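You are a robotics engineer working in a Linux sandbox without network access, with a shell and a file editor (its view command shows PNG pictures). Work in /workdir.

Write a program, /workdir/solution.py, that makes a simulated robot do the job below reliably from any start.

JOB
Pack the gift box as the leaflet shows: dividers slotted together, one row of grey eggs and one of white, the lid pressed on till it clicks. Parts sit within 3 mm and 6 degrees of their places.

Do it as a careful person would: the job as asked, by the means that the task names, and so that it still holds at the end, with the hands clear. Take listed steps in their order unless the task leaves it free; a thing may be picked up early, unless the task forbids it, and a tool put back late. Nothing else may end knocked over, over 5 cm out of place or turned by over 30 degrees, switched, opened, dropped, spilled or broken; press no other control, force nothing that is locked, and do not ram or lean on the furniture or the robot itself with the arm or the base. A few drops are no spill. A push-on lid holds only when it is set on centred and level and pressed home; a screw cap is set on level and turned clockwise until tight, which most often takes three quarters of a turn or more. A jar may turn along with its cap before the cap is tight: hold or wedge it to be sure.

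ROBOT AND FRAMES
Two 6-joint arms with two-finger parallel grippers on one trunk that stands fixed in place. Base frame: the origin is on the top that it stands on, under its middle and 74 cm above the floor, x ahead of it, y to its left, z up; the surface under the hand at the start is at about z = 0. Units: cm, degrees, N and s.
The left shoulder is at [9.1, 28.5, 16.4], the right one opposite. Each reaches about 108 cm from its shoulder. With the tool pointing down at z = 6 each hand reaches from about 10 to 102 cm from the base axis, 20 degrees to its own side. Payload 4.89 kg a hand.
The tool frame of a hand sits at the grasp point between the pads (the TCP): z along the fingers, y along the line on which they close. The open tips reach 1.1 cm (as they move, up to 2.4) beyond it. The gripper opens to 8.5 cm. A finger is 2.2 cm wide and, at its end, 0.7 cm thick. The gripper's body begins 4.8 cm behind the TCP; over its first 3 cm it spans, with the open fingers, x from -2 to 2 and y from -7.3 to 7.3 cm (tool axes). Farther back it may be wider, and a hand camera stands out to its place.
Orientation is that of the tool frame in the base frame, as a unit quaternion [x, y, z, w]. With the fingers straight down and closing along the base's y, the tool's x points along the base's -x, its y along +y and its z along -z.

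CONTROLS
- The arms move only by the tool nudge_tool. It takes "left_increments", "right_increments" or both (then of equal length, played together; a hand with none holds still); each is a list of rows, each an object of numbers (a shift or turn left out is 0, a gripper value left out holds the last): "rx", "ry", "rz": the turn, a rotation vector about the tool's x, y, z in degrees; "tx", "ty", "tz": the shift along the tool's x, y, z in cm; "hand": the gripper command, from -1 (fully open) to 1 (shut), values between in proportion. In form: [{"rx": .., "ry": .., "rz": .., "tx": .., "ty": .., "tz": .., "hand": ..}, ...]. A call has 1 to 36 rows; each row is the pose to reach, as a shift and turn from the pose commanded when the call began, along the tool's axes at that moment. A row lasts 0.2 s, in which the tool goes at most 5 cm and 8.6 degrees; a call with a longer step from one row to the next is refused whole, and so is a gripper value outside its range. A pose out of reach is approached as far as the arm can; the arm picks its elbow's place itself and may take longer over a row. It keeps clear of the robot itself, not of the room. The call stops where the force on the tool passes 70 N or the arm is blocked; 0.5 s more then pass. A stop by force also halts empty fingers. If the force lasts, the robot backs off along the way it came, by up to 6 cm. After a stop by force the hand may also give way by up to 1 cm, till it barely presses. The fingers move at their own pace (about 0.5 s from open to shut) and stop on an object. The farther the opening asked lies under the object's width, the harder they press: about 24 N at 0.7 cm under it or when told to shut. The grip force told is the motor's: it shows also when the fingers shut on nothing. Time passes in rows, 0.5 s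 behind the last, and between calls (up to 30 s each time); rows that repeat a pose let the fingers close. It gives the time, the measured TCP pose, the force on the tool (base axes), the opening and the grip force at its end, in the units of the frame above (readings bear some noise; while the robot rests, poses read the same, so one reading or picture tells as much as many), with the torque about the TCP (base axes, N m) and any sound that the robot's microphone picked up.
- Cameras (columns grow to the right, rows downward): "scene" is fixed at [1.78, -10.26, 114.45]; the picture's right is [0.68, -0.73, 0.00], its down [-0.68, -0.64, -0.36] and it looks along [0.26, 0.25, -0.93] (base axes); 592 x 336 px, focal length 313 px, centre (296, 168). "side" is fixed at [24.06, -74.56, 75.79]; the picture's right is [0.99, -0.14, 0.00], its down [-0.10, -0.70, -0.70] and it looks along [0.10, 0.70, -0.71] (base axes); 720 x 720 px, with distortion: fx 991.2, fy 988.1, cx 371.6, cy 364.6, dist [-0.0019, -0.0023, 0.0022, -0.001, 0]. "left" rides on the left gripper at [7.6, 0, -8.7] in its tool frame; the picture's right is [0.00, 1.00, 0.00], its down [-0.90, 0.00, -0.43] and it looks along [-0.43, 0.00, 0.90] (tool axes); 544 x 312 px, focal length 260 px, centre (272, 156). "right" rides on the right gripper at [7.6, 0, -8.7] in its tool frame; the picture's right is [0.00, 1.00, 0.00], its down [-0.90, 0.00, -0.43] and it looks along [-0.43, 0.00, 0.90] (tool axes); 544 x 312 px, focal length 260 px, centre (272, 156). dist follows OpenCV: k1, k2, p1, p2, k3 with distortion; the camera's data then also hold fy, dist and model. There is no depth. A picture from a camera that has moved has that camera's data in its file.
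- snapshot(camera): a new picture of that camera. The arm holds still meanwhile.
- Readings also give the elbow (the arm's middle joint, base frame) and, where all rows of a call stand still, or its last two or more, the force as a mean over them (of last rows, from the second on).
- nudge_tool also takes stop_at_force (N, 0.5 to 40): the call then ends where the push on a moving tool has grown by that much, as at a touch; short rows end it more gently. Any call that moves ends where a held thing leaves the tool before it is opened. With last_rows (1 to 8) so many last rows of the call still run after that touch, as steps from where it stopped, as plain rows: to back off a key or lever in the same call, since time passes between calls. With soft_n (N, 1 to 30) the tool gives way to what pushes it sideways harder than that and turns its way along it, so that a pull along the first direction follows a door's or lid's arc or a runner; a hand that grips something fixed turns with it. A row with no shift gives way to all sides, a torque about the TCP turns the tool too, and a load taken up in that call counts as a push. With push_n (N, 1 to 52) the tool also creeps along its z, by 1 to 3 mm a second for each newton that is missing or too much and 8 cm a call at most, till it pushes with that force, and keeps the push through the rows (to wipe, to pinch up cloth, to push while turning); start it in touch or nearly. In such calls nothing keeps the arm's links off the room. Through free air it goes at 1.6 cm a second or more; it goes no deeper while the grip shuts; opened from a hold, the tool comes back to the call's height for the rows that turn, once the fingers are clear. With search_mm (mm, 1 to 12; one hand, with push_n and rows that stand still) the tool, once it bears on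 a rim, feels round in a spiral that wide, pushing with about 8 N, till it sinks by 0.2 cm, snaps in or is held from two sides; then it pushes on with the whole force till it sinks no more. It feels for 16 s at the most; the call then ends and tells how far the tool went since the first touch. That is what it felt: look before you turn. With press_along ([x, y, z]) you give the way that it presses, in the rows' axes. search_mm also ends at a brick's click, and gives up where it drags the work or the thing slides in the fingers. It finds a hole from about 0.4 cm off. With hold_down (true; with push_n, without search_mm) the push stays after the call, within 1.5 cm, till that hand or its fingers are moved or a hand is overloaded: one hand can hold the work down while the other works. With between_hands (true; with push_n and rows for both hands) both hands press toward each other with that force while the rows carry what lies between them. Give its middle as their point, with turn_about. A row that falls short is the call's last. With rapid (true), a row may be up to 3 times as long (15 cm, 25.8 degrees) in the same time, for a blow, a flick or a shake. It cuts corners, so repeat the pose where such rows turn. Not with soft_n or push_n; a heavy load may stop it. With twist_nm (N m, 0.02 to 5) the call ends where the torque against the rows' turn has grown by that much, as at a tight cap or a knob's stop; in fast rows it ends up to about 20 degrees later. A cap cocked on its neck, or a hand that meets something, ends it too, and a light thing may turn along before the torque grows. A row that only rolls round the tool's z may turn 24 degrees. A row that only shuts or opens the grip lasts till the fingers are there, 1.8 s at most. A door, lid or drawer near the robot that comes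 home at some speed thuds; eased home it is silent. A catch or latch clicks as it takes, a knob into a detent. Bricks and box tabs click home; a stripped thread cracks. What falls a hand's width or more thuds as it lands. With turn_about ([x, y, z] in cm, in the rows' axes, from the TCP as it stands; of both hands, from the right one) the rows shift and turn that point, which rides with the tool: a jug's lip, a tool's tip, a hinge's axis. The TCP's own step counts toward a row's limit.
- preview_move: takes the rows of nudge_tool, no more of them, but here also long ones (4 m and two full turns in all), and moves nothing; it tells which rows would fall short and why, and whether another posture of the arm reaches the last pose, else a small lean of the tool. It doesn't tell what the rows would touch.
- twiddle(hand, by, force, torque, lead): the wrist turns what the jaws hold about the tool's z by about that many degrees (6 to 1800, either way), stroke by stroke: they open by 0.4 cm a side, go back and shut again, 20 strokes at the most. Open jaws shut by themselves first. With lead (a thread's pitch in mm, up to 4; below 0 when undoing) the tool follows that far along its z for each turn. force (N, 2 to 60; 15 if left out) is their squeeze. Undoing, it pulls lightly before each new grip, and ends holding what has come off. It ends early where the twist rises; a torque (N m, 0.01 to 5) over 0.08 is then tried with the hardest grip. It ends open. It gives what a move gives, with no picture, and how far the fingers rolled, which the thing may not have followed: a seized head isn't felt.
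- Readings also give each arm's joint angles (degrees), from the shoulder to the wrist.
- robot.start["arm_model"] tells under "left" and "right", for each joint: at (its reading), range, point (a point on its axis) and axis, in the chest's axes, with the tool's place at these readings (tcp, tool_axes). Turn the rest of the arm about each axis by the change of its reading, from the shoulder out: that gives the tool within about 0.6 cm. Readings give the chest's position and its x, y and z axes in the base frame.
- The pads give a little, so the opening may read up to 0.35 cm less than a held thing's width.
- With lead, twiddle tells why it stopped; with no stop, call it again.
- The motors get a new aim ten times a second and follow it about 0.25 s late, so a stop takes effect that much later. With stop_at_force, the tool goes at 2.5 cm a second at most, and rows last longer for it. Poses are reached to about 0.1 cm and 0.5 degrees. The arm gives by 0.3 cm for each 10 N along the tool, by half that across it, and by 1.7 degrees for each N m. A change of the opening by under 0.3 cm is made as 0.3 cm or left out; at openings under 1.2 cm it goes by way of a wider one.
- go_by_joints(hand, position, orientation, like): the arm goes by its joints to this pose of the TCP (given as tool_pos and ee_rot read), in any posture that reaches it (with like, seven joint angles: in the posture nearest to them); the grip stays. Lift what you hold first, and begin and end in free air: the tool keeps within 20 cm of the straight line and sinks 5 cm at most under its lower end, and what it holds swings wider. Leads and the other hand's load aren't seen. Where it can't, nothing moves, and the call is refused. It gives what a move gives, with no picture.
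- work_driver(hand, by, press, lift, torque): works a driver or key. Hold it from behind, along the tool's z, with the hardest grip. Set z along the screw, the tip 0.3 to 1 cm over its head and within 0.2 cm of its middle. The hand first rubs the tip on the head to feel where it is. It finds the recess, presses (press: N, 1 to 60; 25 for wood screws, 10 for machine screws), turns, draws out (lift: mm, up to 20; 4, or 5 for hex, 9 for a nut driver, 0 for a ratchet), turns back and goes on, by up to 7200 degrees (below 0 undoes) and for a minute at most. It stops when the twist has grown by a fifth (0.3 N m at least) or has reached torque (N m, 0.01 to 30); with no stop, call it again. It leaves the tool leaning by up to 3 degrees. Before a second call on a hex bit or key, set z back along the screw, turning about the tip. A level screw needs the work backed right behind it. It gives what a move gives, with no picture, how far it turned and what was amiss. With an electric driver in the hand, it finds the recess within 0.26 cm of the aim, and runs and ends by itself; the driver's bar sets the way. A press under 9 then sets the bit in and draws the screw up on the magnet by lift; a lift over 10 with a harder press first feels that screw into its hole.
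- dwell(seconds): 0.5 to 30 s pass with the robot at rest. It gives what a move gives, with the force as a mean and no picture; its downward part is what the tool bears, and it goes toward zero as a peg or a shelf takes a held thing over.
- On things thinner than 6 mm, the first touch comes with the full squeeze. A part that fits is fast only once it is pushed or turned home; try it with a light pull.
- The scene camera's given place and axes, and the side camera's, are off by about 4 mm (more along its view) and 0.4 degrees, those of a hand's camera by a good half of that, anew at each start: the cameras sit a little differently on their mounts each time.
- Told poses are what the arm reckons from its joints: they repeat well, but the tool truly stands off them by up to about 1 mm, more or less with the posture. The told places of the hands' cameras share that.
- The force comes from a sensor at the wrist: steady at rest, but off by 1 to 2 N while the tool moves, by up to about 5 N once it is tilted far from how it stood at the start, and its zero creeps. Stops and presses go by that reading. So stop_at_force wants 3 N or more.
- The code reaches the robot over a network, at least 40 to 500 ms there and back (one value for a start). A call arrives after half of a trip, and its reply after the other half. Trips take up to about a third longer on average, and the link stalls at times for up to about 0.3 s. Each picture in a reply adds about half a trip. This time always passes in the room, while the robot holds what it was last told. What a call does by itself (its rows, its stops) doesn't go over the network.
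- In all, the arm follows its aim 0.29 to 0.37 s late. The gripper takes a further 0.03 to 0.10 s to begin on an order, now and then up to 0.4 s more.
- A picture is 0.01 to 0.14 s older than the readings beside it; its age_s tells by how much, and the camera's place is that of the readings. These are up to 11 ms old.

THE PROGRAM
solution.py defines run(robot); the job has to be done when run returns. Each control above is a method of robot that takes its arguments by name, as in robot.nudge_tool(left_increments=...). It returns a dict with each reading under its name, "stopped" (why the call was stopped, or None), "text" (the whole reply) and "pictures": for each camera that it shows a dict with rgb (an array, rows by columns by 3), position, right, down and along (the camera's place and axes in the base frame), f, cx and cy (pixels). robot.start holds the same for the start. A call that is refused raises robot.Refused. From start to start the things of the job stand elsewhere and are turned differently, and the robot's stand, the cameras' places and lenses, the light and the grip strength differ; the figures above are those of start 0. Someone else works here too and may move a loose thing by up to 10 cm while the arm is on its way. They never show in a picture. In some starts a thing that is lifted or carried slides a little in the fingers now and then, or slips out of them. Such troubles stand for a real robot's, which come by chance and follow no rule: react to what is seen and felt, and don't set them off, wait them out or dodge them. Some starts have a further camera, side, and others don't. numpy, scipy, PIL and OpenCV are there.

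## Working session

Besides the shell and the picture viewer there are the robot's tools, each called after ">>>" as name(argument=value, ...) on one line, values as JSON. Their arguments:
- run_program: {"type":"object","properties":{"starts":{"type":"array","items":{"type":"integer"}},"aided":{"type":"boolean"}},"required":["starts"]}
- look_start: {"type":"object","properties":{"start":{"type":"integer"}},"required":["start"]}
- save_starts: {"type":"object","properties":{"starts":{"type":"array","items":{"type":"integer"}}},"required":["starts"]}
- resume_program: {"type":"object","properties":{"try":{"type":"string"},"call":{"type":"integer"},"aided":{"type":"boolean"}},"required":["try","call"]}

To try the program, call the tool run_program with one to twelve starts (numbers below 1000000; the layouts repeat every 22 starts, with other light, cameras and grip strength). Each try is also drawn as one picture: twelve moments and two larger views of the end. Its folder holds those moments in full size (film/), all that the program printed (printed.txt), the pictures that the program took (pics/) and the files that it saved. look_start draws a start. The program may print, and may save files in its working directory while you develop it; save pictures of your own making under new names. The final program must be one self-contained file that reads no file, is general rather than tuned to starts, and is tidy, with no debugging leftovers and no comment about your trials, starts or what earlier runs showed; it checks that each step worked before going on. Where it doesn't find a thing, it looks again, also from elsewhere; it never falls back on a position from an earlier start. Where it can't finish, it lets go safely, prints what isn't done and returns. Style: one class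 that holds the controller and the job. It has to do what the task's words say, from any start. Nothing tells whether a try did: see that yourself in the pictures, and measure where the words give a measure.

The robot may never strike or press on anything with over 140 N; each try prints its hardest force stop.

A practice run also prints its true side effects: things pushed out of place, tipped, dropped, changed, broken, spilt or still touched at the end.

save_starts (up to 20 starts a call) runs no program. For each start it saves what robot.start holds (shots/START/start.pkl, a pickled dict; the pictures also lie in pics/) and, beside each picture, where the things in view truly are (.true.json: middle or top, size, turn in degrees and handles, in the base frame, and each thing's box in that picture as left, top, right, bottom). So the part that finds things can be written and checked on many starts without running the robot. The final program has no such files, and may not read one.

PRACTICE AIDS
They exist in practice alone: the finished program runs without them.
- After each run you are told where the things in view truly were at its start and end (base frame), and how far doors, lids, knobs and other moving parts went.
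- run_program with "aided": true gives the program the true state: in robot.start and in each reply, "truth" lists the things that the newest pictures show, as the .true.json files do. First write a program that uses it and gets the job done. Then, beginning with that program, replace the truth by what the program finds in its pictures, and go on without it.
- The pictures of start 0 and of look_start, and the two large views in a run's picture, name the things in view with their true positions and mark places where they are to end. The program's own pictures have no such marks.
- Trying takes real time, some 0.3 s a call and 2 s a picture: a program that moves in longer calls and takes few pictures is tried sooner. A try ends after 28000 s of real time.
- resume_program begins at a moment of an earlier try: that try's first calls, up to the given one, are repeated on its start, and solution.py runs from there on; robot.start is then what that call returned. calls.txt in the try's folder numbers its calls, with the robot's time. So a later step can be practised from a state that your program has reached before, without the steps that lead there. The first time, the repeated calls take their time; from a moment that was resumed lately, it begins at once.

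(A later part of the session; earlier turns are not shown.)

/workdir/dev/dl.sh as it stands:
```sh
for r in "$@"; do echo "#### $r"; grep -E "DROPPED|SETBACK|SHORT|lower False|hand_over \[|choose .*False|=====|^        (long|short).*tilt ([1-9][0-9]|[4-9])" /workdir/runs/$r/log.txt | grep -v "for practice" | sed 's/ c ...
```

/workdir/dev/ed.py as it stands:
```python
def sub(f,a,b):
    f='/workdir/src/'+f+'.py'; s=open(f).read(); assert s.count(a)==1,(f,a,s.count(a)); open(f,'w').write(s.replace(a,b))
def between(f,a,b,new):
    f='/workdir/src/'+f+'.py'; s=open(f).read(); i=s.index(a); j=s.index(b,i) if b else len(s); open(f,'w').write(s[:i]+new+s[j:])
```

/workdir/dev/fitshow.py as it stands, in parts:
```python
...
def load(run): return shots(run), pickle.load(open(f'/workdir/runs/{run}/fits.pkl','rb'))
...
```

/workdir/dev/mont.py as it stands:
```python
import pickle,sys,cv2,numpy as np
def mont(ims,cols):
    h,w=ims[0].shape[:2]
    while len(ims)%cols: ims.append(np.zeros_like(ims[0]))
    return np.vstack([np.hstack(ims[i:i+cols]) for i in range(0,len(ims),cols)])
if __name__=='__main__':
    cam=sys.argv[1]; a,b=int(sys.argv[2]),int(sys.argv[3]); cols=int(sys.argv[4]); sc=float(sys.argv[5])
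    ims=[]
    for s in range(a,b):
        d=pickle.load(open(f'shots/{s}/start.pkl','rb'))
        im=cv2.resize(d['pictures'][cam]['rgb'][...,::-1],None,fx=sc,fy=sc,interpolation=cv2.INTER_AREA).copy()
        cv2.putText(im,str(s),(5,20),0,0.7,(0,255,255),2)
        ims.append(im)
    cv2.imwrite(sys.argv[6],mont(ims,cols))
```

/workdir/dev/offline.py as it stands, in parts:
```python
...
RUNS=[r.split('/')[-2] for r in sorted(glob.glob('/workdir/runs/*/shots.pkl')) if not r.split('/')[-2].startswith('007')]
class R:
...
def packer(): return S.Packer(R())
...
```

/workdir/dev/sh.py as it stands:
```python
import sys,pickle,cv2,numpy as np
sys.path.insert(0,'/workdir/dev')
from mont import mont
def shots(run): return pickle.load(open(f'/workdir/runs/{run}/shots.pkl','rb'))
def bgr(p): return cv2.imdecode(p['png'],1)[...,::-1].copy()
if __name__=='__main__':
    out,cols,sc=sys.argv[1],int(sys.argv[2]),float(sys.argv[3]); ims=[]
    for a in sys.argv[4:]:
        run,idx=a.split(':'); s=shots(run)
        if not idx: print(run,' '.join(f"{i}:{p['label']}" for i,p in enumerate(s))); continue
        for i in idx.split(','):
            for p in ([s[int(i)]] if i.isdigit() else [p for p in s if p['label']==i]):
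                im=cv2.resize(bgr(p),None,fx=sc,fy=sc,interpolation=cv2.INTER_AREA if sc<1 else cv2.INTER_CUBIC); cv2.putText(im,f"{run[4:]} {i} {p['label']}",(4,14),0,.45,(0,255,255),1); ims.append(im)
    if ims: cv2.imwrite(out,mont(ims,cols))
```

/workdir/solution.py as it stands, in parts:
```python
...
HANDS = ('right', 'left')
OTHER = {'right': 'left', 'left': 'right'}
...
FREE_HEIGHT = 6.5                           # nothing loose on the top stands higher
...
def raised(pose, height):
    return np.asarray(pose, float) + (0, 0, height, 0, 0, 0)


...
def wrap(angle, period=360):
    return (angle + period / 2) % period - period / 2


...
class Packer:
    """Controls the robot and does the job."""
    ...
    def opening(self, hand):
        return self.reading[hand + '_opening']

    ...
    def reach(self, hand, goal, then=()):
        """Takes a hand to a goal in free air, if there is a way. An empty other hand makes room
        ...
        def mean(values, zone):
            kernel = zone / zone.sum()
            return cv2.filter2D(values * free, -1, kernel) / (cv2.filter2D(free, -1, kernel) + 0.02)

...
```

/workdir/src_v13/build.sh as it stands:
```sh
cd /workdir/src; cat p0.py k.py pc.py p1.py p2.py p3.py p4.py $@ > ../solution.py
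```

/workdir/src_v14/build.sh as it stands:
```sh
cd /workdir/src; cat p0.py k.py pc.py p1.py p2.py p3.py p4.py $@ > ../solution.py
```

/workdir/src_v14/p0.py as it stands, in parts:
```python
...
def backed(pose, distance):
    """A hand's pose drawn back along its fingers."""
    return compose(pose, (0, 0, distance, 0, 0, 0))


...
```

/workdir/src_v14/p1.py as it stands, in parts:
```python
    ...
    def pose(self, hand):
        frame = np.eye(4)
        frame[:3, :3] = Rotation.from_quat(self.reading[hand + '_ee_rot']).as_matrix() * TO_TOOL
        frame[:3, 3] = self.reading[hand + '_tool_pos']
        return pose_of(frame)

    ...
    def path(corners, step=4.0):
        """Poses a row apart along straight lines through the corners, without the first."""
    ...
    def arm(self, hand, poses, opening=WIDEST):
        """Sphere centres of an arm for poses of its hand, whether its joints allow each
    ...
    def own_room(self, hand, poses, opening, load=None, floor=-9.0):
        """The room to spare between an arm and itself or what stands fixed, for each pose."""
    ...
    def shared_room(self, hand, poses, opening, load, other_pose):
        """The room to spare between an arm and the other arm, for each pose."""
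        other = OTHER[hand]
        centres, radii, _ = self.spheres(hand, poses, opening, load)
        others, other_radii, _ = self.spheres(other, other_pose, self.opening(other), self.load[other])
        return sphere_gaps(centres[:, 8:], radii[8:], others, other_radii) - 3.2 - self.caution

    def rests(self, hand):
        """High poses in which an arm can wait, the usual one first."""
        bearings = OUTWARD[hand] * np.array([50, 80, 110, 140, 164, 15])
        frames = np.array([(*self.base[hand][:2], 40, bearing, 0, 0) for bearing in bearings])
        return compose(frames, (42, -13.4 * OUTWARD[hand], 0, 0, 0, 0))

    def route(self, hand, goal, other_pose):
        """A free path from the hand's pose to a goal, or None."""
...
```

>>> run_program(starts=[26,27,28,29], aided=true)

```text
start 26: the program ran to its end; ended at 1806 s after 765 calls; force stops 0; side effects: none; picture: runs/018_start26/film.png
truly, at the start (base frame, cm): gift box middle [32.9, -3.8, 1.7], turned -88.0 degrees; long divider middle [48.7, -21.2, 2.4], turned -75.0 degrees; short divider middle [40.6, -23.5, 2.4], turned -75.0 degrees; short divider middle [44.7, -22.4, 2.4], turned -75.0 degrees; grey duck egg middle [19.4, 0.9, 2.3], turned 96.0 degrees; grey duck egg middle [45.6, 11.1, 2.3], turned -59.0 degrees; grey duck egg middle [32.7, 46.7, 2.3], turned -81.0 degrees; white duck egg middle [9.9, 17.6, 2.3], turned -168.0 degrees; white duck egg middle [11.1, 6.9, 2.3], turned -62.0 degrees; white duck egg middle [46.2, -0.2, 2.3], turned -105.0 degrees; clear lid middle [10.0, -16.5, 3.1], turned 28.0 degrees; leaflet middle [63.2, 0.8, 13.3], turned -90.0 degrees; divider stand middle [44.7, -22.4, 1.0], turned -75.0 degrees; egg flat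 middle [32.2, 27.0, 0.6], turned -90.0 degrees
truly, at the end (base frame, cm): gift box middle [33.2, -3.5, 1.7], turned -88.0 degrees; long divider middle [33.2, -3.5, 1.8], turned -88.0 degrees; short divider middle [33.1, -0.3, 1.8], turned 1.0 degrees; short divider middle [33.3, -6.6, 1.8], turned 0.0 degrees; grey duck egg middle [30.7, -3.4, 2.7], turned 90.0 degrees; grey duck egg middle [30.7, -9.9, 2.7], turned -88.0 degrees; grey duck egg middle [30.4, 2.5, 2.7], turned -87.0 degrees; white duck egg middle [35.7, 2.8, 2.7], turned -92.0 degrees; white duck egg middle [35.9, -3.5, 2.7], turned -86.0 degrees; white duck egg middle [36.1, -9.8, 2.7], turned -88.0 degrees; clear lid middle [33.2, -3.5, 5.1], turned 92.0 degrees; divider stand middle [44.5, -22.4, 1.0], turned -75.0 degrees; egg flat middle [32.2, 27.0, 0.6], turned -90.0 degrees; leaflet middle [63.2, 0.8, 13.3], turned -90.0 degrees
Setback: the long divider was dropped for practice.
Setback: the long divider was dropped for practice.
Setback: the short divider was dropped for practice.
Setback: the short divider was dropped for practice.
Setback: the short divider is no longer where it was seen.
Setback: the grey egg was dropped for practice.
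Setback: the white egg was dropped for practice.
Setback: the lid was dropped for practice.
Setback: the lid was dropped for practice.

start 27: the program ran to its end; ended at 1551 s after 620 calls; force stops 0; side effects: none; picture: runs/018_start27/film.png
truly, at the start (base frame, cm): gift box middle [25.5, -12.8, 1.7], turned -156.0 degrees; long divider middle [44.7, -35.2, 2.4], turned -79.0 degrees; short divider middle [36.5, -36.7, 2.4], turned -79.0 degrees; short divider middle [40.6, -35.9, 2.4], turned -79.0 degrees; grey duck egg middle [14.7, 15.9, 2.3], turned -61.0 degrees; grey duck egg middle [28.5, 9.5, 2.7], turned -90.0 degrees; grey duck egg middle [40.0, 34.7, 2.3], turned 100.0 degrees; white duck egg middle [48.8, 16.3, 2.3], turned -112.0 degrees; white duck egg middle [18.3, 29.9, 2.3], turned 49.0 degrees; white duck egg middle [43.8, -9.6, 2.3], turned -20.0 degrees; clear lid middle [23.5, -38.7, 3.1], turned -89.0 degrees; leaflet middle [62.5, -10.6, 13.3], turned -87.0 degrees; egg flat middle [32.2, 17.0, 0.6], turned -90.0 degrees; divider stand middle [40.6, -35.9, 1.0], turned -79.0 degrees
truly, at the end (base frame, cm): gift box middle [25.4, -12.8, 1.7], turned -156.0 degrees; long divider middle [25.4, -12.8, 1.8], turned -156.0 degrees; short divider middle [28.3, -11.5, 1.8], turned -67.0 degrees; short divider middle [22.5, -14.0, 1.8], turned 112.0 degrees; grey duck egg middle [30.1, -7.7, 2.7], turned 23.0 degrees; grey duck egg middle [24.3, -10.3, 2.7], turned -158.0 degrees; grey duck egg middle [18.6, -12.8, 2.7], turned 24.0 degrees; white duck egg middle [20.7, -17.7, 2.7], turned -156.0 degrees; white duck egg middle [26.5, -15.1, 2.7], turned 25.0 degrees; white duck egg middle [32.2, -12.6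, 2.7], turned 26.0 degrees; clear lid middle [23.5, -38.7, 3.1], turned -89.0 degrees; egg flat middle [32.2, 17.0, 0.6], turned -90.0 degrees; divider stand middle [40.7, -35.9, 1.0], turned -79.0 degrees; leaflet middle [62.5, -10.6, 13.3], turned -87.0 degrees
Setback: the long divider was dropped for practice.
Setback: the long divider was dropped for practice.
Setback: the short divider was dropped for practice.
Setback: the short divider was dropped for practice.
Setback: the white egg was dropped for practice.
Setback: there is no free way for the left arm.
Setback: no camera gets to the place.
Setback: no camera gets to the place.
Setback: no camera gets to the place.
Setback: no camera gets to the place.
Setback: no camera gets to the place.
Setback: no camera gets to the place.
Setback: no camera gets to the place.
Setback: no camera gets to the place.
Setback: no camera gets to the place.
Setback: no camera gets to the place.
Setback: no camera gets to the place.
Setback: no camera gets to the place.
Setback: no camera gets to the place.
Setback: no camera gets to the place.
Setback: no camera gets to the place.
Setback: no camera gets to the place.
Setback: no camera gets to the place.
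Setback: no camera gets to the place.
Setback: no camera gets to the place.
Not done: lid

start 28: the program ran to its end; ended at 1770 s after 707 calls; force stops 0; side effects: none; picture: runs/018_start28/film.png
truly, at the start (base frame, cm): gift box middle [23.2, -3.3, 1.7], turned -1.0 degrees; long divider middle [49.6, -18.3, 2.4], turned -79.0 degrees; short divider middle [41.3, -19.9, 2.4], turned -79.0 degrees; short divider middle [45.5, -19.1, 2.4], turned -79.0 degrees; grey duck egg middle [21.1, 12.4, 2.3], turned -76.0 degrees; grey duck egg middle [19.5, 20.4, 2.3], turned 154.0 degrees; grey duck egg middle [36.4, 28.9, 2.7], turned -101.0 degrees; white duck egg middle [47.6, 23.1, 2.3], turned 55.0 degrees; white duck egg middle [47.5, 36.7, 2.3], turned -167.0 degrees; white duck egg middle [40.5, 0.7, 2.3], turned -159.0 degrees; clear lid middle [22.0, -25.2, 3.1], turned -115.0 degrees; leaflet middle [64.1, 0.0, 13.3], turned -90.0 degrees; divider stand middle [45.5, -19.1, 1.0], turned -79.0 degrees; egg flat middle [33.3, 22.5, 0.6], turned -90.0 degrees
truly, at the end (base frame, cm): gift box middle [23.2, -3.4, 1.7], turned -2.0 degrees; long divider middle [23.2, -3.4, 1.8], turned -2.0 degrees; short divider middle [20.0, -3.3, 1.8], turned -96.0 degrees; short divider middle [26.3, -3.5, 1.8], turned -91.0 degrees; grey duck egg middle [23.2, -0.6, 2.7], turned -2.0 degrees; grey duck egg middle [29.7, -0.9, 2.7], turned 0.0 degrees; grey duck egg middle [17.0, -0.5, 2.7], turned -3.0 degrees; white duck egg middle [16.8, -5.9, 2.7], turned -3.0 degrees; white duck egg middle [29.3, -6.2, 2.7], turned 178.0 degrees; white duck egg middle [23.1, -6.0, 2.7], turned 178.0 degrees; clear lid middle [23.2, -3.4,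 5.1], turned 178.0 degrees; divider stand middle [45.5, -19.1, 1.0], turned -80.0 degrees; egg flat middle [33.3, 22.5, 0.6], turned -90.0 degrees; leaflet middle [64.1, 0.0, 13.3], turned -90.0 degrees
Setback: the long divider was dropped for practice.
Setback: the long divider was dropped for practice.
Setback: the short divider was dropped for practice.
Setback: the short divider was dropped for practice.
Setback: the grey egg was dropped for practice.
Setback: the grey egg was dropped for practice.
Setback: the lid was dropped for practice.
Setback: the lid was dropped for practice.

start 29: the program ran to its end; ended at 2409 s after 860 calls; force stops 0; side effects: none; picture: runs/018_start29/film.png
truly, at the start (base frame, cm): gift box middle [24.4, -1.5, 1.7], turned 0.0 degrees; long divider middle [40.2, -23.1, 2.4], turned -77.0 degrees; short divider middle [32.0, -24.9, 2.4], turned -77.0 degrees; short divider middle [36.1, -24.0, 2.4], turned -77.0 degrees; grey duck egg middle [5.0, 9.4, 2.3], turned 174.0 degrees; grey duck egg middle [5.2, 17.8, 2.3], turned -167.0 degrees; grey duck egg middle [22.0, 10.4, 2.3], turned -169.0 degrees; white duck egg middle [-4.6, 20.3, 2.3], turned -81.0 degrees; white duck egg middle [40.2, 5.7, 2.3], turned -169.0 degrees; white duck egg middle [36.8, 19.8, 2.3], turned -60.0 degrees; clear lid middle [7.3, -18.1, 3.1], turned 163.0 degrees; leaflet middle [54.5, 1.0, 13.3], turned -90.0 degrees; divider stand middle [36.1, -24.0, 1.0], turned -77.0 degrees; egg flat middle [22.2, 27.0, 0.6], turned -90.0 degrees
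truly, at the end (base frame, cm): gift box middle [24.7, -1.7, 1.7], turned 0.0 degrees; long divider middle [24.7, -1.7, 1.8], turned 180.0 degrees; short divider middle [21.5, -1.7, 1.8], turned -85.0 degrees; short divider middle [27.8, -1.7, 1.8], turned 85.0 degrees; grey duck egg middle [31.0, 1.0, 2.7], turned -179.0 degrees; grey duck egg middle [24.7, 0.9, 2.7], turned -177.0 degrees; grey duck egg middle [18.4, 1.2, 2.7], turned 180.0 degrees; white duck egg middle [30.8, -4.4, 2.7], turned -1.0 degrees; white duck egg middle [24.7, -4.3, 2.7], turned -4.0 degrees; white duck egg middle [18.5, -4.3, 2.7], turned 0.0 degrees; clear lid middle [24.7, -1.7, 5.1], turned 179.0 degrees; divider stand middle [36.2, -23.9, 1.0], turned -77.0 degrees; leaflet middle [54.5, 1.0, 13.3], turned -90.0 degrees; egg flat middle [22.2, 27.0, 0.6], turned -90.0 degrees
Setback: the long divider was dropped for practice.
Setback: the long divider was dropped for practice.
Setback: the short divider was dropped for practice.
Setback: the short divider was dropped for practice.
Setback: the short divider is not seen in the right hand.
Setback: the short divider is not seen in the right hand.
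Setback: the grey egg was dropped for practice.
Setback: the grey egg was dropped for practice.
Setback: the grey egg was dropped for practice.
Setback: the grey egg is not seen where it was put.
Setback: the white egg was dropped for practice.
Setback: the lid was dropped for practice.
Setback: the lid was dropped for practice.
```

```bash
cd /workdir; for s in 26 27 28 29; do echo "### $s"; grep -E "DROPPED|SETBACK|SHORT|lower False|hand_over (long|short)|choose .*False|grasp opening 2\.|lift opening 2\.|choose lid" runs/018_start$s/log.txt | grep -v "for practice" | sed 's/ cpu [0-9]*$//; s/  */ /g; s/SETBACK in .*\] /!! /; s/fill\///' | cut -c1-140 | uniq -f3 | head -48; done
```

```text
### 26
 146.0 c53 p19 DROPPED long [49 -23 11 106 0 -4]
 228.2 c78 p27 DROPPED long [46 -16 13 -77 0 0]
 269.5 c92 p33 choose long right grip [-6.3 -2.1 -0.0 0.0 0.0 90.0] play 2.0 cost 2.5 direct False
 298.6 c100 p35 grasp opening 2.81 [6.25 -0.00 -2.33 -0.00 0.15 -90.09]
 300.7 c101 p35 lift opening 2.81
 315.0 c107 p37 hand_over long n2 OK 0.84 [25.9 -12.0 24.0 31.2 1.4 -55.0] err [0.05 0.00 0.10 0.24] tilt 55
 318.7 c110 p39 hand_over long n2 OK 0.91 [26.0 -11.8 23.9 31.3 1.0 -51.6] err [0.13 0.11 -0.02 0.25] tilt 55
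 352.4 c127 p43 lower False off [0.04 -0.03 1.27 0.11 0.57 -0.25]
 394.9 c151 p51 lower False off [0.02 -0.04 0.98 0.19 0.40 0.14]
 412.4 c164 p55 lower False off [0.15 -0.03 1.67 -0.04 -0.08 -0.02]
 501.3 c203 p66 DROPPED short [45 -25 9 -76 2 -1]
 650.0 c262 p85 DROPPED short [41 -26 9 -76 -1 -2]
 704.8 c281 p93 !! the short divider is no longer where it was seen
 971.4 c398 p130 DROPPED grey [20 1 7 -85 -3 5]
1246.1 c524 p171 DROPPED white [26 9 12 60 -0 -0]
1666.2 c700 p227 choose lid left grip [0.0 0.0 7.1 0.0 0.0 0.0] play 2.0 cost -8.3 direct True
1684.5 c711 p230 DROPPED lid [26 -8 16 70 0 0]
1702.3 c718 p233 choose lid left grip [0.0 0.0 7.1 0.0 0.0 0.0] play 2.0 cost -8.3 direct True
1724.4 c729 p236 DROPPED lid [21 -8 16 -99 1 33]
1737.5 c735 p239 choose lid left grip [0.0 0.0 7.1 0.0 0.0 0.0] play 2.0 cost -8.3 direct True
### 27
 156.3 c56 p19 DROPPED long [41 -32 13 85 0 -0]
 218.0 c71 p25 choose long right grip [4.4 -1.6 -0.0 0.0 0.0 90.0] play 2.0 cost -0.1 direct False
 251.8 c79 p27 grasp opening 2.72 [-4.37 -0.00 -1.73 0.00 -0.35 -89.79]
 255.2 c81 p27 DROPPED long [42 -29 8 102 1 19]
 313.4 c96 p33 choose long right grip [-4.4 1.3 0.3 0.0 0.0 -78.6] play 2.0 cost -0.1 direct False
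 348.7 c104 p35 grasp opening 2.76 [4.33 0.00 -1.39 -0.00 -0.19 78.50]
 352.3 c106 p35 lift opening 2.76
 367.1 c112 p37 hand_over long n2 OK 0.83 [26.0 -0.0 24.2 150.2 0.1 34.0] err [0.05 -0.05 0.11 0.21] tilt 35
 370.8 c115 p39 hand_over long n2 OK 0.85 [26.0 -0.1 24.3 150.2 -0.0 34.7] err [0.05 -0.01 0.17 0.24] tilt 35
 484.9 c164 p52 DROPPED short [36 -35 12 100 2 -4]
 630.9 c217 p69 choose short left grip [5.3 -2.1 0.0 0.0 0.0 90.0] play 0.6 cost 44.2 direct False
 650.6 c225 p71 grasp opening 2.8 [-5.28 0.00 -2.33 -0.00 -0.05 -90.01]
 652.5 c226 p71 DROPPED short [33 -43 7 -82 -0 5]
 701.5 c244 p77 choose short left grip [-5.3 2.1 0.0 0.0 0.0 -90.0] play 0.6 cost 44.5 direct False
 721.5 c252 p79 grasp opening 2.8 [5.26 -0.00 -2.20 -0.00 -0.23 90.03]
 723.6 c253 p79 lift opening 2.8
 732.7 c258 p81 hand_over short n2 OK 0.93 [33.1 -12.0 23.9 30.3 -0.3 53.9] err [0.03 -0.15 0.05 0.31] tilt 55
 736.3 c261 p83 hand_over short n2 OK 0.95 [33.1 -12.0 23.9 30.3 -0.4 54.2] err [0.02 -0.14 0.05 0.27] tilt 55
1280.4 c505 p157 DROPPED white [19 26 12 46 -0 0]
1549.5 c619 p195 choose lid left grip [0.0 0.0 7.1 0.0 0.0 0.0] play 2.0 cost -6.0 direct True
1551.3 c620 p195 !! there is no free way for the left arm
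1551.3 c620 p195 !! no camera gets to the place
### 28
 146.5 c53 p19 DROPPED long [49 -16 10 -80 1 5]
 225.4 c78 p27 DROPPED long [32 -8 12 -33 0 -0]
 266.6 c92 p33 choose long right grip [4.4 -1.4 -0.3 0.0 0.0 100.5] play 2.0 cost -0.1 direct False
 296.9 c100 p35 grasp opening 2.81 [-4.46 -0.00 -1.36 0.00 0.02 -100.53]
 301.0 c102 p35 lift opening 2.81
 314.9 c108 p37 hand_over long n2 OK 0.91 [33.0 -0.1 24.0 60.1 -0.7 -54.7] err [-0.11 -0.07 -0.01 0.07] tilt 54
 319.3 c111 p39 hand_over long n2 OK 0.87 [33.0 -0.2 24.0 60.1 -0.8 -53.1] err [-0.15 -0.08 -0.00 0.05] tilt 54
 423.4 c153 p50 DROPPED short [46 -22 9 -78 -1 -1]
 577.2 c211 p69 DROPPED short [45 -17 8 102 -1 2]
 737.9 c275 p90 DROPPED grey [17 2 13 -167 0 0]
1031.0 c397 p128 DROPPED grey [22 6 12 -37 0 -0]
1623.0 c642 p206 choose lid left grip [0.0 0.0 7.1 0.0 0.0 0.0] play 2.0 cost -8.3 direct True
1650.6 c655 p209 DROPPED lid [23 -8 17 -167 1 0]
1662.7 c661 p212 choose lid left grip [0.0 0.0 7.1 0.0 0.0 0.0] play 2.0 cost -8.3 direct True
1683.2 c671 p215 DROPPED lid [26 -11 16 11 1 20]
1702.9 c678 p218 choose lid left grip [0.0 0.0 7.1 0.0 0.0 0.0] play 2.0 cost -8.3 direct True
### 29
 168.0 c53 p19 DROPPED long [33 -13 12 141 0 -0]
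 225.5 c68 p25 choose long right grip [-4.4 1.6 0.1 0.0 0.0 -86.7] play 2.0 cost 0.1 direct False
 257.5 c76 p27 grasp opening 2.79 [4.41 -0.00 -1.90 -0.00 0.19 86.68]
 262.1 c78 p27 lift opening 2.79
 276.8 c84 p29 hand_over long n2 OK 0.75 [40.0 -12.1 24.1 179.8 -0.2 29.5] err [0.02 -0.01 -0.00 0.84] tilt 41
 281.5 c87 p31 hand_over long n2 OK 0.75 [40.0 -12.1 24.2 179.5 0.1 40.7] err [-0.01 0.02 0.08 0.53] tilt 41
 293.4 c92 p31 DROPPED long [36 -9 24 -1 0 -34]
 346.0 c107 p37 choose long left grip [-4.4 2.1 0.0 0.0 0.0 -90.0] play 2.0 cost 1.2 direct False
 380.2 c115 p39 grasp opening 2.79 [4.43 0.00 -2.30 0.00 0.20 90.18]
 382.7 c116 p39 lift opening 2.79
 393.1 c121 p41 hand_over long n2 OK 0.85 [26.1 0.0 24.2 30.7 -0.3 54.7] err [0.06 -0.02 0.05 0.73] tilt 55
 398.0 c124 p43 hand_over long n2 OK 0.83 [26.1 -0.0 24.2 30.5 -0.2 53.5] err [0.06 -0.04 0.06 0.53] tilt 55
 531.2 c170 p54 DROPPED short [32 -15 13 99 -0 -0]
 680.0 c219 p71 choose short right grip [-4.5 1.2 0.4 0.0 0.0 -72.5] play 2.0 cost 0.9 direct False
 707.5 c227 p73 grasp opening 2.73 [4.43 0.00 -1.24 0.00 0.12 72.54]
 711.7 c229 p73 DROPPED short [33 -19 9 -79 -1 -17]
 756.5 c243 p79 choose short right grip [-4.5 1.6 0.0 0.0 0.0 -90.0] play 2.0 cost 0.9 direct False
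 788.1 c252 p81 grasp opening 2.79 [4.49 -0.00 -1.67 -0.00 0.00 89.74]
 792.5 c254 p81 lift opening 2.79
 809.5 c260 p83 hand_over short n2 OK 0.55 [40.2 0.1 23.9 149.7 0.2 24.3] err [-0.10 -0.02 -0.03 -1.29] tilt 24
 814.3 c263 p85 hand_over short n2 NO 0.45 [40.3 -0.2 24.0 148.4 0.1 17.2] err [-0.31 0.12 0.06 -2.59] tilt 24
 814.3 c263 p85 !! the short divider is not seen in the right hand
 878.1 c281 p91 choose short right grip [4.5 -1.6 -0.0 0.0 0.0 90.0] play 2.0 cost 0.9 direct False
 898.6 c289 p93 grasp opening 2.79 [-4.54 -0.00 -1.66 0.00 0.13 -89.92]
 903.0 c291 p93 lift opening 2.79
 922.3 c298 p95 hand_over short n2 NO 0.40 [40.0 0.2 23.9 -30.7 -0.4 -44.6] err [-0.18 0.07 -0.02 -1.69] tilt 23
 922.3 c298 p95 !! the short divider is not seen in the right hand
 988.2 c317 p101 choose short right grip [4.5 -1.4 0.2 0.0 0.0 81.3] play 2.0 cost 0.9 direct False
1015.1 c325 p103 grasp opening 2.79 [-4.50 0.00 -1.39 -0.00 0.10 -80.98]
1019.5 c327 p103 lift opening 2.79
1032.5 c333 p105 hand_over short n2 OK 0.83 [33.1 -12.0 23.8 -91.0 -1.1 -33.9] err [-0.09 -0.02 -0.04 -0.04] tilt 33
1037.2 c336 p107 hand_over short n2 OK 0.89 [33.1 -12.0 23.7 -91.1 -1.1 -31.1] err [-0.07 0.03 -0.08 -0.09] tilt 33
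1139.3 c376 p118 DROPPED grey [21 7 12 7 -0 -0]
1293.1 c434 p137 DROPPED grey [30 1 13 -177 12 0]
1447.0 c493 p156 DROPPED grey [22 2 8 174 32 -6]
1499.2 c512 p163 !! the grey egg is not seen where it was put
1780.8 c619 p197 DROPPED white [33 -2 13 2 -0 0]
2240.6 c793 p253 choose lid left grip [0.0 0.0 7.1 0.0 0.0 0.0] play 2.0 cost -8.3 direct True
2264.8 c804 p256 DROPPED lid [23 -4 17 -3 0 -0]
2283.5 c811 p259 choose lid left grip [0.0 0.0 7.1 0.0 0.0 0.0] play 2.0 cost -8.3 direct True
2313.2 c823 p262 DROPPED lid [23 -6 17 176 2 -8]
2326.2 c829 p265 choose lid left grip [0.0 0.0 7.1 0.0 0.0 0.0] play 2.0 cost -8.3 direct True
```

```bash
cd /workdir; tail -42 runs/018_start27/log.txt | head -22 | cut -c1-200; cat dev/judge.py; cat dev/offline.py
```

```text
1443.9 c577 p181     misfit/find_slope grey n2 OK 0.77 [24.4 -10.2 2.7 22.3 -2.4 -2.5] err [0.13 0.04 0.00 0.30] tilt 0
1459.0 c583 p183     fill/misfit box n2 OK 1.00 [25.5 -12.8 0.0 23.9 0.0 0.0] err [0.09 0.01 0.00 -0.13] tilt 0
1459.0 c583 p183     fill/misfit grey n2 OK 0.99 [24.4 -10.2 2.9 22.4 0.0 0.0] err [0.14 0.01 0.15 0.36] tilt 0
1459.0 c583 p183 misfit grey 0.39 [0.05 0.10 0.20 -1.51 0.00 0.00] true [0.01 0.11 0.05 -2.00] cpu 1
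1459.0 c583 p183 fill ======== grey (0, 2.62) True cpu 1
1473.8 c589 p185     misfit/find_slope white n2 OK 0.73 [20.8 -17.7 2.7 22.7 -2.1 -8.3] err [0.11 -0.01 0.01 -1.28] tilt 0
1488.9 c595 p187     fill/misfit box n2 OK 0.89 [25.5 -12.7 0.0 23.9 0.0 0.0] err [0.09 0.06 0.00 -0.15] tilt 0
1488.9 c595 p187     fill/misfit white n2 OK 1.00 [20.8 -17.7 2.9 24.3 0.0 0.0] err [0.14 -0.02 0.19 0.29] tilt 0
1488.9 c595 p187 misfit white 0.29 [0.03 -0.04 0.24 0.44 0.00 0.00] true [-0.03 0.06 0.05 0.00] cpu 1
1488.9 c595 p187 fill ======== white (-6.26, -2.62) True cpu 1
1504.1 c601 p189     misfit/find_slope white n2 OK 0.73 [32.2 -12.6 2.7 25.2 1.6 -3.3] err [0.03 -0.03 -0.01 -0.79] tilt 0
1518.9 c607 p191     fill/misfit box n2 OK 0.88 [25.5 -12.7 0.0 23.7 0.0 0.0] err [0.09 0.04 0.00 -0.25] tilt 0
1518.9 c607 p191     fill/misfit white n2 OK 0.91 [32.2 -12.6 2.6 26.0 0.0 0.0] err [0.04 -0.03 -0.06 0.02] tilt 0
1518.9 c607 p191 misfit white 0.38 [-0.00 -0.00 -0.01 2.27 0.00 0.00] true [0.03 0.04 0.05 2.00] cpu 1
1518.9 c607 p191 fill ======== white (6.26, -2.62) True cpu 1
1534.4 c613 p193     misfit/find_slope white n2 OK 0.79 [26.5 -15.1 2.7 24.4 3.1 9.0] err [0.03 -0.00 0.02 -0.63] tilt 0
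1549.5 c619 p195     fill/misfit box n2 OK 0.88 [25.5 -12.8 0.0 23.9 0.0 0.0] err [0.07 0.01 0.00 -0.13] tilt 0
1549.5 c619 p195     fill/misfit white n2 OK 1.00 [26.5 -15.1 3.0 25.4 0.0 0.0] err [0.02 -0.04 0.28 0.39] tilt 0
1549.5 c619 p195 misfit white 0.41 [0.02 0.02 0.33 1.52 0.00 0.00] true [0.07 0.07 0.05 1.00] cpu 1
1549.5 c619 p195 fill ======== white (0, -2.62) True cpu 1
1549.5 c619 p195 choose lid left grip [0.0 0.0 7.1 0.0 0.0 0.0] play 2.0 cost -6.0 direct True cpu 0
1551.3 c620 p195 SETBACK in ['fill', 'approach'] there is no free way for the left arm
import sys; sys.path.insert(0,'/workdir/dev')
from offline import *
for run in sys.argv[1:]:
    sh=shots(run); T=[t for t in map(S.true_thing,sh[-1]['reading']['truth']) if t]; b=[t for t in T if t.kind=='box'][0]; out=[]
    for t in T:
        if t.kind in('box','leaflet'): continue
        best=min((S.relative(S.compose(S.compose(b.pose,f),s),t.pose) for k,s in S.SPOTS if k==t.kind for f in (np.zeros(6),S.HALF_TURN)),key=lambda e:np.linalg.norm(e[:3]))
        out.append(f"{t.kind[0]}{np.linalg.norm(best[:3]):.2f}/{abs(S.wrap(best[3],180)):.0f}")
    print(run,len(out),*out)
import sys,pickle,glob,time,cv2; sys.path[:0]=['/workdir','/workdir/dev']
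import numpy as np
from types import SimpleNamespace as NS
import solution as S
from sh import shots,bgr
from mont import mont
np.set_printoptions(suppress=True,linewidth=200,precision=2)
RUNS=[r.split('/')[-2] for r in sorted(glob.glob('/workdir/runs/*/shots.pkl')) if not r.split('/')[-2].startswith('007')]
class R:
    def __init__(s): s.start=pickle.load(open('/workdir/shots/0/start.pkl','rb'))
    def snapshot(s,camera): return {'pictures':{camera:dict(s.shot,rgb=cv2.imdecode(s.shot['png'],1))}}
def packer(): return S.Packer(R())
def pic(p,shot):
    p.robot.shot=shot; p.reading=shot['reading']; q=p.look(shot['hand']); q.label=shot['label']; q.truth=[t for t in map(S.true_thing,shot['reading'].get('truth') or []) if t]; q.shot=shot; return q
def show(q,scale=1): return np.clip(q.rgb[...,::-1]*scale,0,255).astype(np.uint8).copy()
def err(pose,t,period=180):
    tp=t.pose.copy(); tp[3]=pose[3]+S.wrap(tp[3]-pose[3],period); return S.relative(tp,pose)
def tru(q,kind,near=None):
    c=[t for t in q.truth if t.kind==kind]
    return min(c,key=lambda t:0 if near is None else np.linalg.norm(t.pose[:3]-near[:3])) if c else None
def calibrated(run,verbose=False):
    p=packer(); sh=shots(run)
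    for hand in S.HANDS:
        for s in sh:
            if s['label']=='survey' and s['hand']==hand:
                q=pic(p,s); p.leaflet=tru(q,'leaflet') or p.leaflet
        Q=[pic(p,s) for s in sh if s['label'].startswith('cal') and s['hand']==hand]
        if not Q: continue
        t=tru(Q[0],'box'); m0=p.mount[hand].copy()
        f,s=p.fit(Q,'box',t.pose+(.3,-.3,0,1,0,0),(1,1,0.05,5,0,0),camera_freedom=0.4)
        if verbose: print(run,hand,len(Q),'box',err(f,t)[:4],'%.2f'%s,'mount',S.pose_of(np.linalg.inv(m0)@p.mount[hand]),[ (p.fit([q],'box',f,(1,1,0,5,0,0))[0]-f)[[0,1,3]] for q in Q[:2]])
    return p,sh
def draw(p,q,kind,pose,im=None,scale=2,col=(0,255,0)):
    if im is None: im=cv2.resize(show(q),None,fx=scale,fy=scale,interpolation=cv2.INTER_CUBIC)
    fr=S.matrix(pose); pts,_=p.outline(kind,(np.linalg.inv(fr)@p.camera(q))[:3,3])
    for u in (p.project(q,S.carry(fr,pts))[0]+.5)*scale:
        if np.abs(u).max()<5000: cv2.circle(im,(int(u[0]),int(u[1])),1,col,-1)
    return im
```

View /workdir/runs/018_start27/film.png

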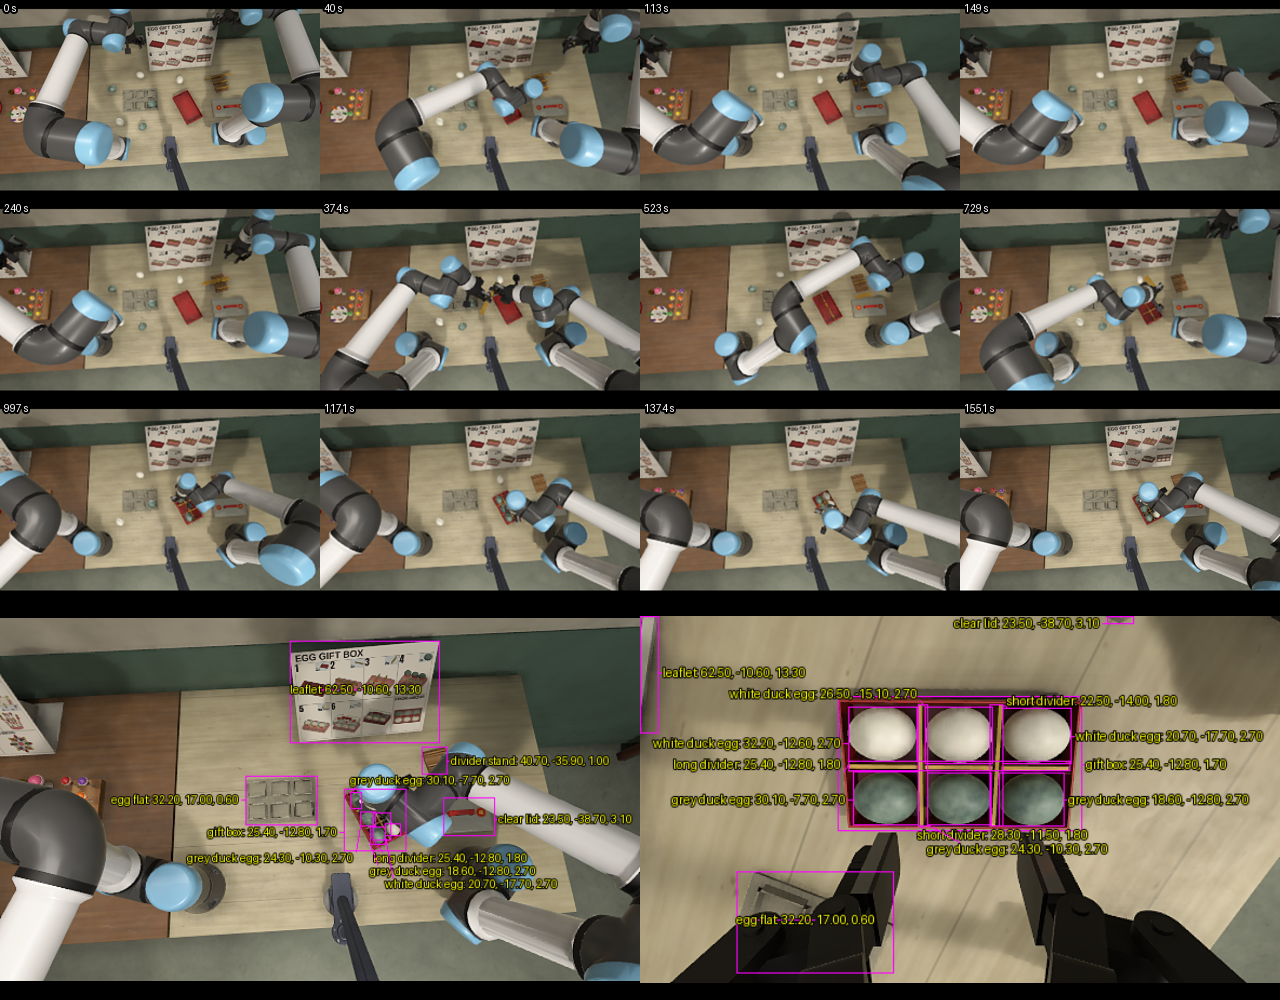

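```bash
cd /workdir; cat > /tmp/t.py <<'E'
import sys; sys.path.insert(0,'/workdir/dev')
from offline import *
sh=shots('018_start27'); p=packer(); p.reading=sh[-1]['reading']
p.leaflet=[t for s in sh[:7] for t in map(S.true_thing,s['reading']['truth']) if t and t.kind=='leaflet'][0]
print(p.pose('left'),p.pose('right'),p.reading['left_joint angles'],p.reading['right_joint angles'])
for yaw in (-89,91):
    grasp=np.array([23.5,-38.7,7.1,yaw,0,0]); goal=S.backed(grasp,10); hand='left'; other='right'
    places=[p.pose(other),*p.rests(other)]
    for pl in places:
        room=p.shared_room(hand,np.array([goal,grasp]),3.6,None,pl).min()
        t=time.time(); a=p.route(hand,goal,pl); b=p.route(other,pl,p.pose(hand))
        print(yaw,pl,'%.1f'%room,a is not None,b is not None,'%.1f'%(time.time()-t), p.own_room(other,pl,3.6,None,6.5))
    print(p.own_room('right',np.array([goal,grasp]),3.6), p.own_room('left',np.array([goal,grasp]),3.6))
E
python3 /tmp/t.py
```

```text
[-30.6   66.41  40.04 164.26  -0.11   0.02] [ 24.56 -10.81  18.58 114.53  11.81  -0.09] [-164.1, -9.3, 0.0, 90.7, 81.4, 90.0, 0.1] [45.3, -12.7, 0.0, 125.0, 108.2, 101.0, -68.9]
-89 [ 24.56 -10.81  18.58 114.53  11.81  -0.09] -8.8 False True 2.2 [6.33]
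-89 [ 43.27 -65.55  40.   -50.     0.     0.  ] -6.5 False True 2.5 [9.69]
-89 [ 26.5  -81.03  40.   -80.     0.     0.  ] -10.3 False True 2.5 [9.69]
-89 [   4.24  -86.04   40.   -110.      0.      0.  ] -6.8 False True 2.6 [9.69]
-89 [ -17.55  -79.25   40.   -140.      0.      0.  ] 0.0 False True 2.7 [9.69]
-89 [ -30.67  -66.45   40.   -164.      0.      0.  ] 1.8 False True 2.8 [9.69]
-89 [ 50.05 -39.92  40.   -15.     0.     0.  ] -0.4 False True 2.7 [10.86]
[ -0.81 -99.  ] [3.67 3.19]
91 [ 24.56 -10.81  18.58 114.53  11.81  -0.09] -8.8 False True 3.0 [6.33]
91 [ 43.27 -65.55  40.   -50.     0.     0.  ] -6.5 False True 3.1 [9.69]
91 [ 26.5  -81.03  40.   -80.     0.     0.  ] -10.3 False True 3.3 [9.69]
91 [   4.24  -86.04   40.   -110.      0.      0.  ] -8.1 False True 3.4 [9.69]
91 [ -17.55  -79.25   40.   -140.      0.      0.  ] -2.0 False True 3.4 [9.69]
91 [ -30.67  -66.45   40.   -164.      0.      0.  ] 1.8 False True 3.6 [9.69]
91 [ 50.05 -39.92  40.   -15.     0.     0.  ] -0.4 False True 3.4 [10.86]
[ -0.81 -99.  ] [3.67 3.19]
```

```bash
cd /workdir; cat > /tmp/t.py <<'E'
import sys; sys.path.insert(0,'/workdir/dev')
from offline import *
sh=shots('018_start27'); p=packer(); p.reading=sh[-1]['reading']
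p.leaflet=[t for s in sh[:7] for t in map(S.true_thing,s['reading']['truth']) if t and t.kind=='leaflet'][0]
hand='left'; pl=p.rests('right')[4]
goal=np.array([23.5,-38.7,17.1,-89,0,0]); start=p.pose(hand); ends=np.array([start,goal])
print(p.arm(hand,ends)[2])
x, y = (ends[:, :2] - p.base[hand][:2]).T
swing = np.linspace(*np.hypot(x, y), 19) * np.exp(1j * np.linspace(*np.arctan2(y, x), 19))
arc = np.c_[p.base[hand][:2] + np.c_[swing.real, swing.imag], np.linspace(start, goal, 19)[:, 2:]]
for h in (0,40):
    a=arc.copy(); a[:,2]=np.maximum(a[:,2],h)
    print(np.c_[a[:,:4],p.own_room(hand,a,3.6,None,6.5),p.shared_room(hand,a,3.6,None,pl)])
E
python3 /tmp/t.py
```

```text
[164.04 -68.43]
[[-30.6   66.41  40.04 164.26   9.73  67.89]
 [-25.96  75.27  38.77 150.19   8.45  67.25]
 [-19.16  83.21  37.49 136.12   7.18  67.56]
 [-10.38  89.7   36.22 122.05   5.9   68.65]
 [  0.04  94.24  34.94 107.98   4.63  70.27]
 [ 11.66  96.43  33.67  93.91   3.35  72.11]
 [ 23.94  95.97  32.39  79.84   2.08  69.31]
 [ 36.25  92.68  31.12  65.77   0.81  66.2 ]
 [ 47.93  86.53  29.84  51.7   -0.47  63.21]
 [ 58.31  77.65  28.57  37.63  -1.74  60.5 ]
 [ 66.75  66.33  27.3   23.56  -2.22  58.24]
 [ 72.68  53.02  26.02   9.49  -1.68  56.6 ]
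 [ 75.63  38.27  24.75  -4.58  -4.62  55.69]
 [ 75.25  22.77  23.47 -18.65  -4.25  53.62]
 [ 71.37   7.29  22.2  -32.72  -5.06  48.7 ]
 [ 63.98  -7.37  20.92 -46.79  -1.59  43.81]
 [ 53.27 -20.42  19.65 -60.86   6.74  31.99]
 [ 39.59 -31.08  18.37 -74.93   9.28  18.14]
 [ 23.5  -38.7   17.1  -89.     3.67   2.63]]
[[-30.6   66.41  40.04 164.26   9.73  67.89]
 [-25.96  75.27  40.   150.19   9.69  67.33]
 [-19.16  83.21  40.   136.12   9.69  67.75]
 [-10.38  89.7   40.   122.05   9.69  68.93]
 [  0.04  94.24  40.   107.98   9.69  70.62]
 [ 11.66  96.43  40.    93.91   9.69  72.38]
 [ 23.94  95.97  40.    79.84   9.69  69.31]
 [ 36.25  92.68  40.    65.77   9.69  66.2 ]
 [ 47.93  86.53  40.    51.7    9.69  63.21]
 [ 58.31  77.65  40.    37.63   9.69  60.5 ]
 [ 66.75  66.33  40.    23.56   4.13  58.24]
 [ 72.68  53.02  40.     9.49  -1.68  56.6 ]
 [ 75.63  38.27  40.    -4.58  -4.62  55.69]
 [ 75.25  22.77  40.   -18.65  -4.25  53.91]
 [ 71.37   7.29  40.   -32.72  -1.02  48.65]
 [ 63.98  -7.37  40.   -46.79   5.65  43.05]
 [ 53.27 -20.42  40.   -60.86 -99.    30.02]
 [ 39.59 -31.08  40.   -74.93 -99.    15.01]
 [ 23.5  -38.7   40.   -89.   -99.    -2.73]]
```

```bash
cd /workdir; cp solution.py /tmp/old_solution.py; cd dev; python3 - <<'E'
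from ed import *
between('p1','    def route(self','    def reach(self','''    def route(self, hand, goal, other_pose):
        """A free path from the hand's pose to a goal, or None. The corners of the ways tried are
        given by distance and bearing from the arm's base, so that long legs swing about it."""
        def cartesian(corners):
            place = corners[:, 0] * np.exp(1j * np.radians(corners[:, 1]))
            return np.c_[self.base[hand][:2] + np.c_[place.real, place.imag], corners[:, 2:]]

        def unwound(corners):
            bearing = self.arm(hand, cartesian(corners))[2]
            return np.c_[corners[:, :3], bearing + wrap(corners[:, 3] - bearing), corners[:, 4:]]

        def room(poses):
            state = self.opening(hand), self.load[hand]
            return np.minimum(self.own_room(hand, poses, *state, FREE_HEIGHT),
                              self.shared_room(hand, poses, *state, other_pose))

        poses = np.array([self.pose(hand), goal])
        x, y = (poses[:, :2] - self.base[hand][:2]).T
        start, end = ends = unwound(np.c_[np.hypot(x, y), np.degrees(np.arctan2(y, x)), poses[:, 2:]])
        least, low = max(min(0, room(poses).min() - 0.3), -6), poses[:, 2].min()
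        noise = np.random.default_rng(0).normal(size=(400, 6)) * np.linspace(0.1, 1.5, 400)[:, None]
        vias = ends.mean(0) + noise * (20, 25, 10, 70, 10, 0)
        vias[:, [0, 2]] = np.abs(vias[:, [0, 2]] - (20, low)) + (20, low)
        vias = unwound(vias)
        vias = vias[room(cartesian(vias)) > 0]
        ways = [[], *[[via] for via in vias[:20]]]
        ways += [[raised(corner, max(height - corner[2], 0)) for corner in ends] for height in (ends[:, 2].max(), 38)]
        ways += [[via] for via in vias[20:]] + list(zip(vias, vias[::-1]))
        for way in ways:
            legs = zip([start, *way], [*way, end])
            corners = [np.linspace(a, b, int(abs(b[1] - a[1]) / 25) + 1, endpoint=False) for a, b in legs]
            path = self.path(cartesian(np.vstack([*corners, end])))
            if room(path).min() >= least:
                return path
        return None

''')
E
cd ..; sh src/build.sh dbg.py; cat > dev/routes.py <<'E'
import sys,os; os.environ['OMP_NUM_THREADS']='1'; sys.path[:0]=['/workdir/dev','/tmp']
from offline import *
import old_solution as O
rng=np.random.default_rng(int(sys.argv[1])); res=[]
runs=[r for r in RUNS if r[:3] in('012','013','014','016','018')]
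for run in runs[int(sys.argv[1])::2]:
    sh=shots(run); ps=[packer(),O.Packer(R())]
    leaf=[t for s in sh[:7] for t in map(S.true_thing,s['reading']['truth']) if t and t.kind=='leaflet'][0]
    for k in range(int(sys.argv[2])):
        hand=S.HANDS[k%2]; other=S.OTHER[hand]; own=[s for s in sh if s['hand']==hand and s['reading'][hand+'_tool_pos'][2]>11.5]
        a,b=rng.choice(own,2); p=ps[0]; p.leaflet=leaf
        p.reading=b['reading']; goal=p.pose(hand); p.reading=a['reading']; start=p.pose(hand)
        if k%4>=2: start=p.rests(hand)[rng.integers(6)]
        if k%8>=6: start,goal=goal,start
        rests=p.rests(other); room=[min(p.shared_room(hand,np.array([goal,start]),5,None,r).min(),1.5) for r in rests]; op=rests[np.argmax(room)]
        row=[]
        for p in ps:
            p.leaflet=leaf; p.reading=a['reading']; p.pose=lambda h,start=start: start
            t=time.process_time(); path=p.route(hand,goal,op); row+=[0 if path is None else len(path),time.process_time()-t]; del p.pose
        res.append(row)
        if not row[0]: print(run,hand,start.round(),goal.round(),row[2],'%.1f'%max(room))
res=np.array(res); both=(res[:,0]>0)&(res[:,2]>0)
print(len(res),'fail new',(res[:,0]==0).sum(),'old',(res[:,2]==0).sum(),'mean',res[both].mean(0))
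E
python3 dev/routes.py 0 48 > /tmp/r0.txt & python3 dev/routes.py 1 48 > /tmp/r1.txt; wait; cat /tmp/r0.txt /tmp/r1.txt
```

```text
576 fail new 0 old 6 mean [24.68  0.04 24.47  0.05]
528 fail new 0 old 1 mean [23.72  0.04 23.33  0.06]
```

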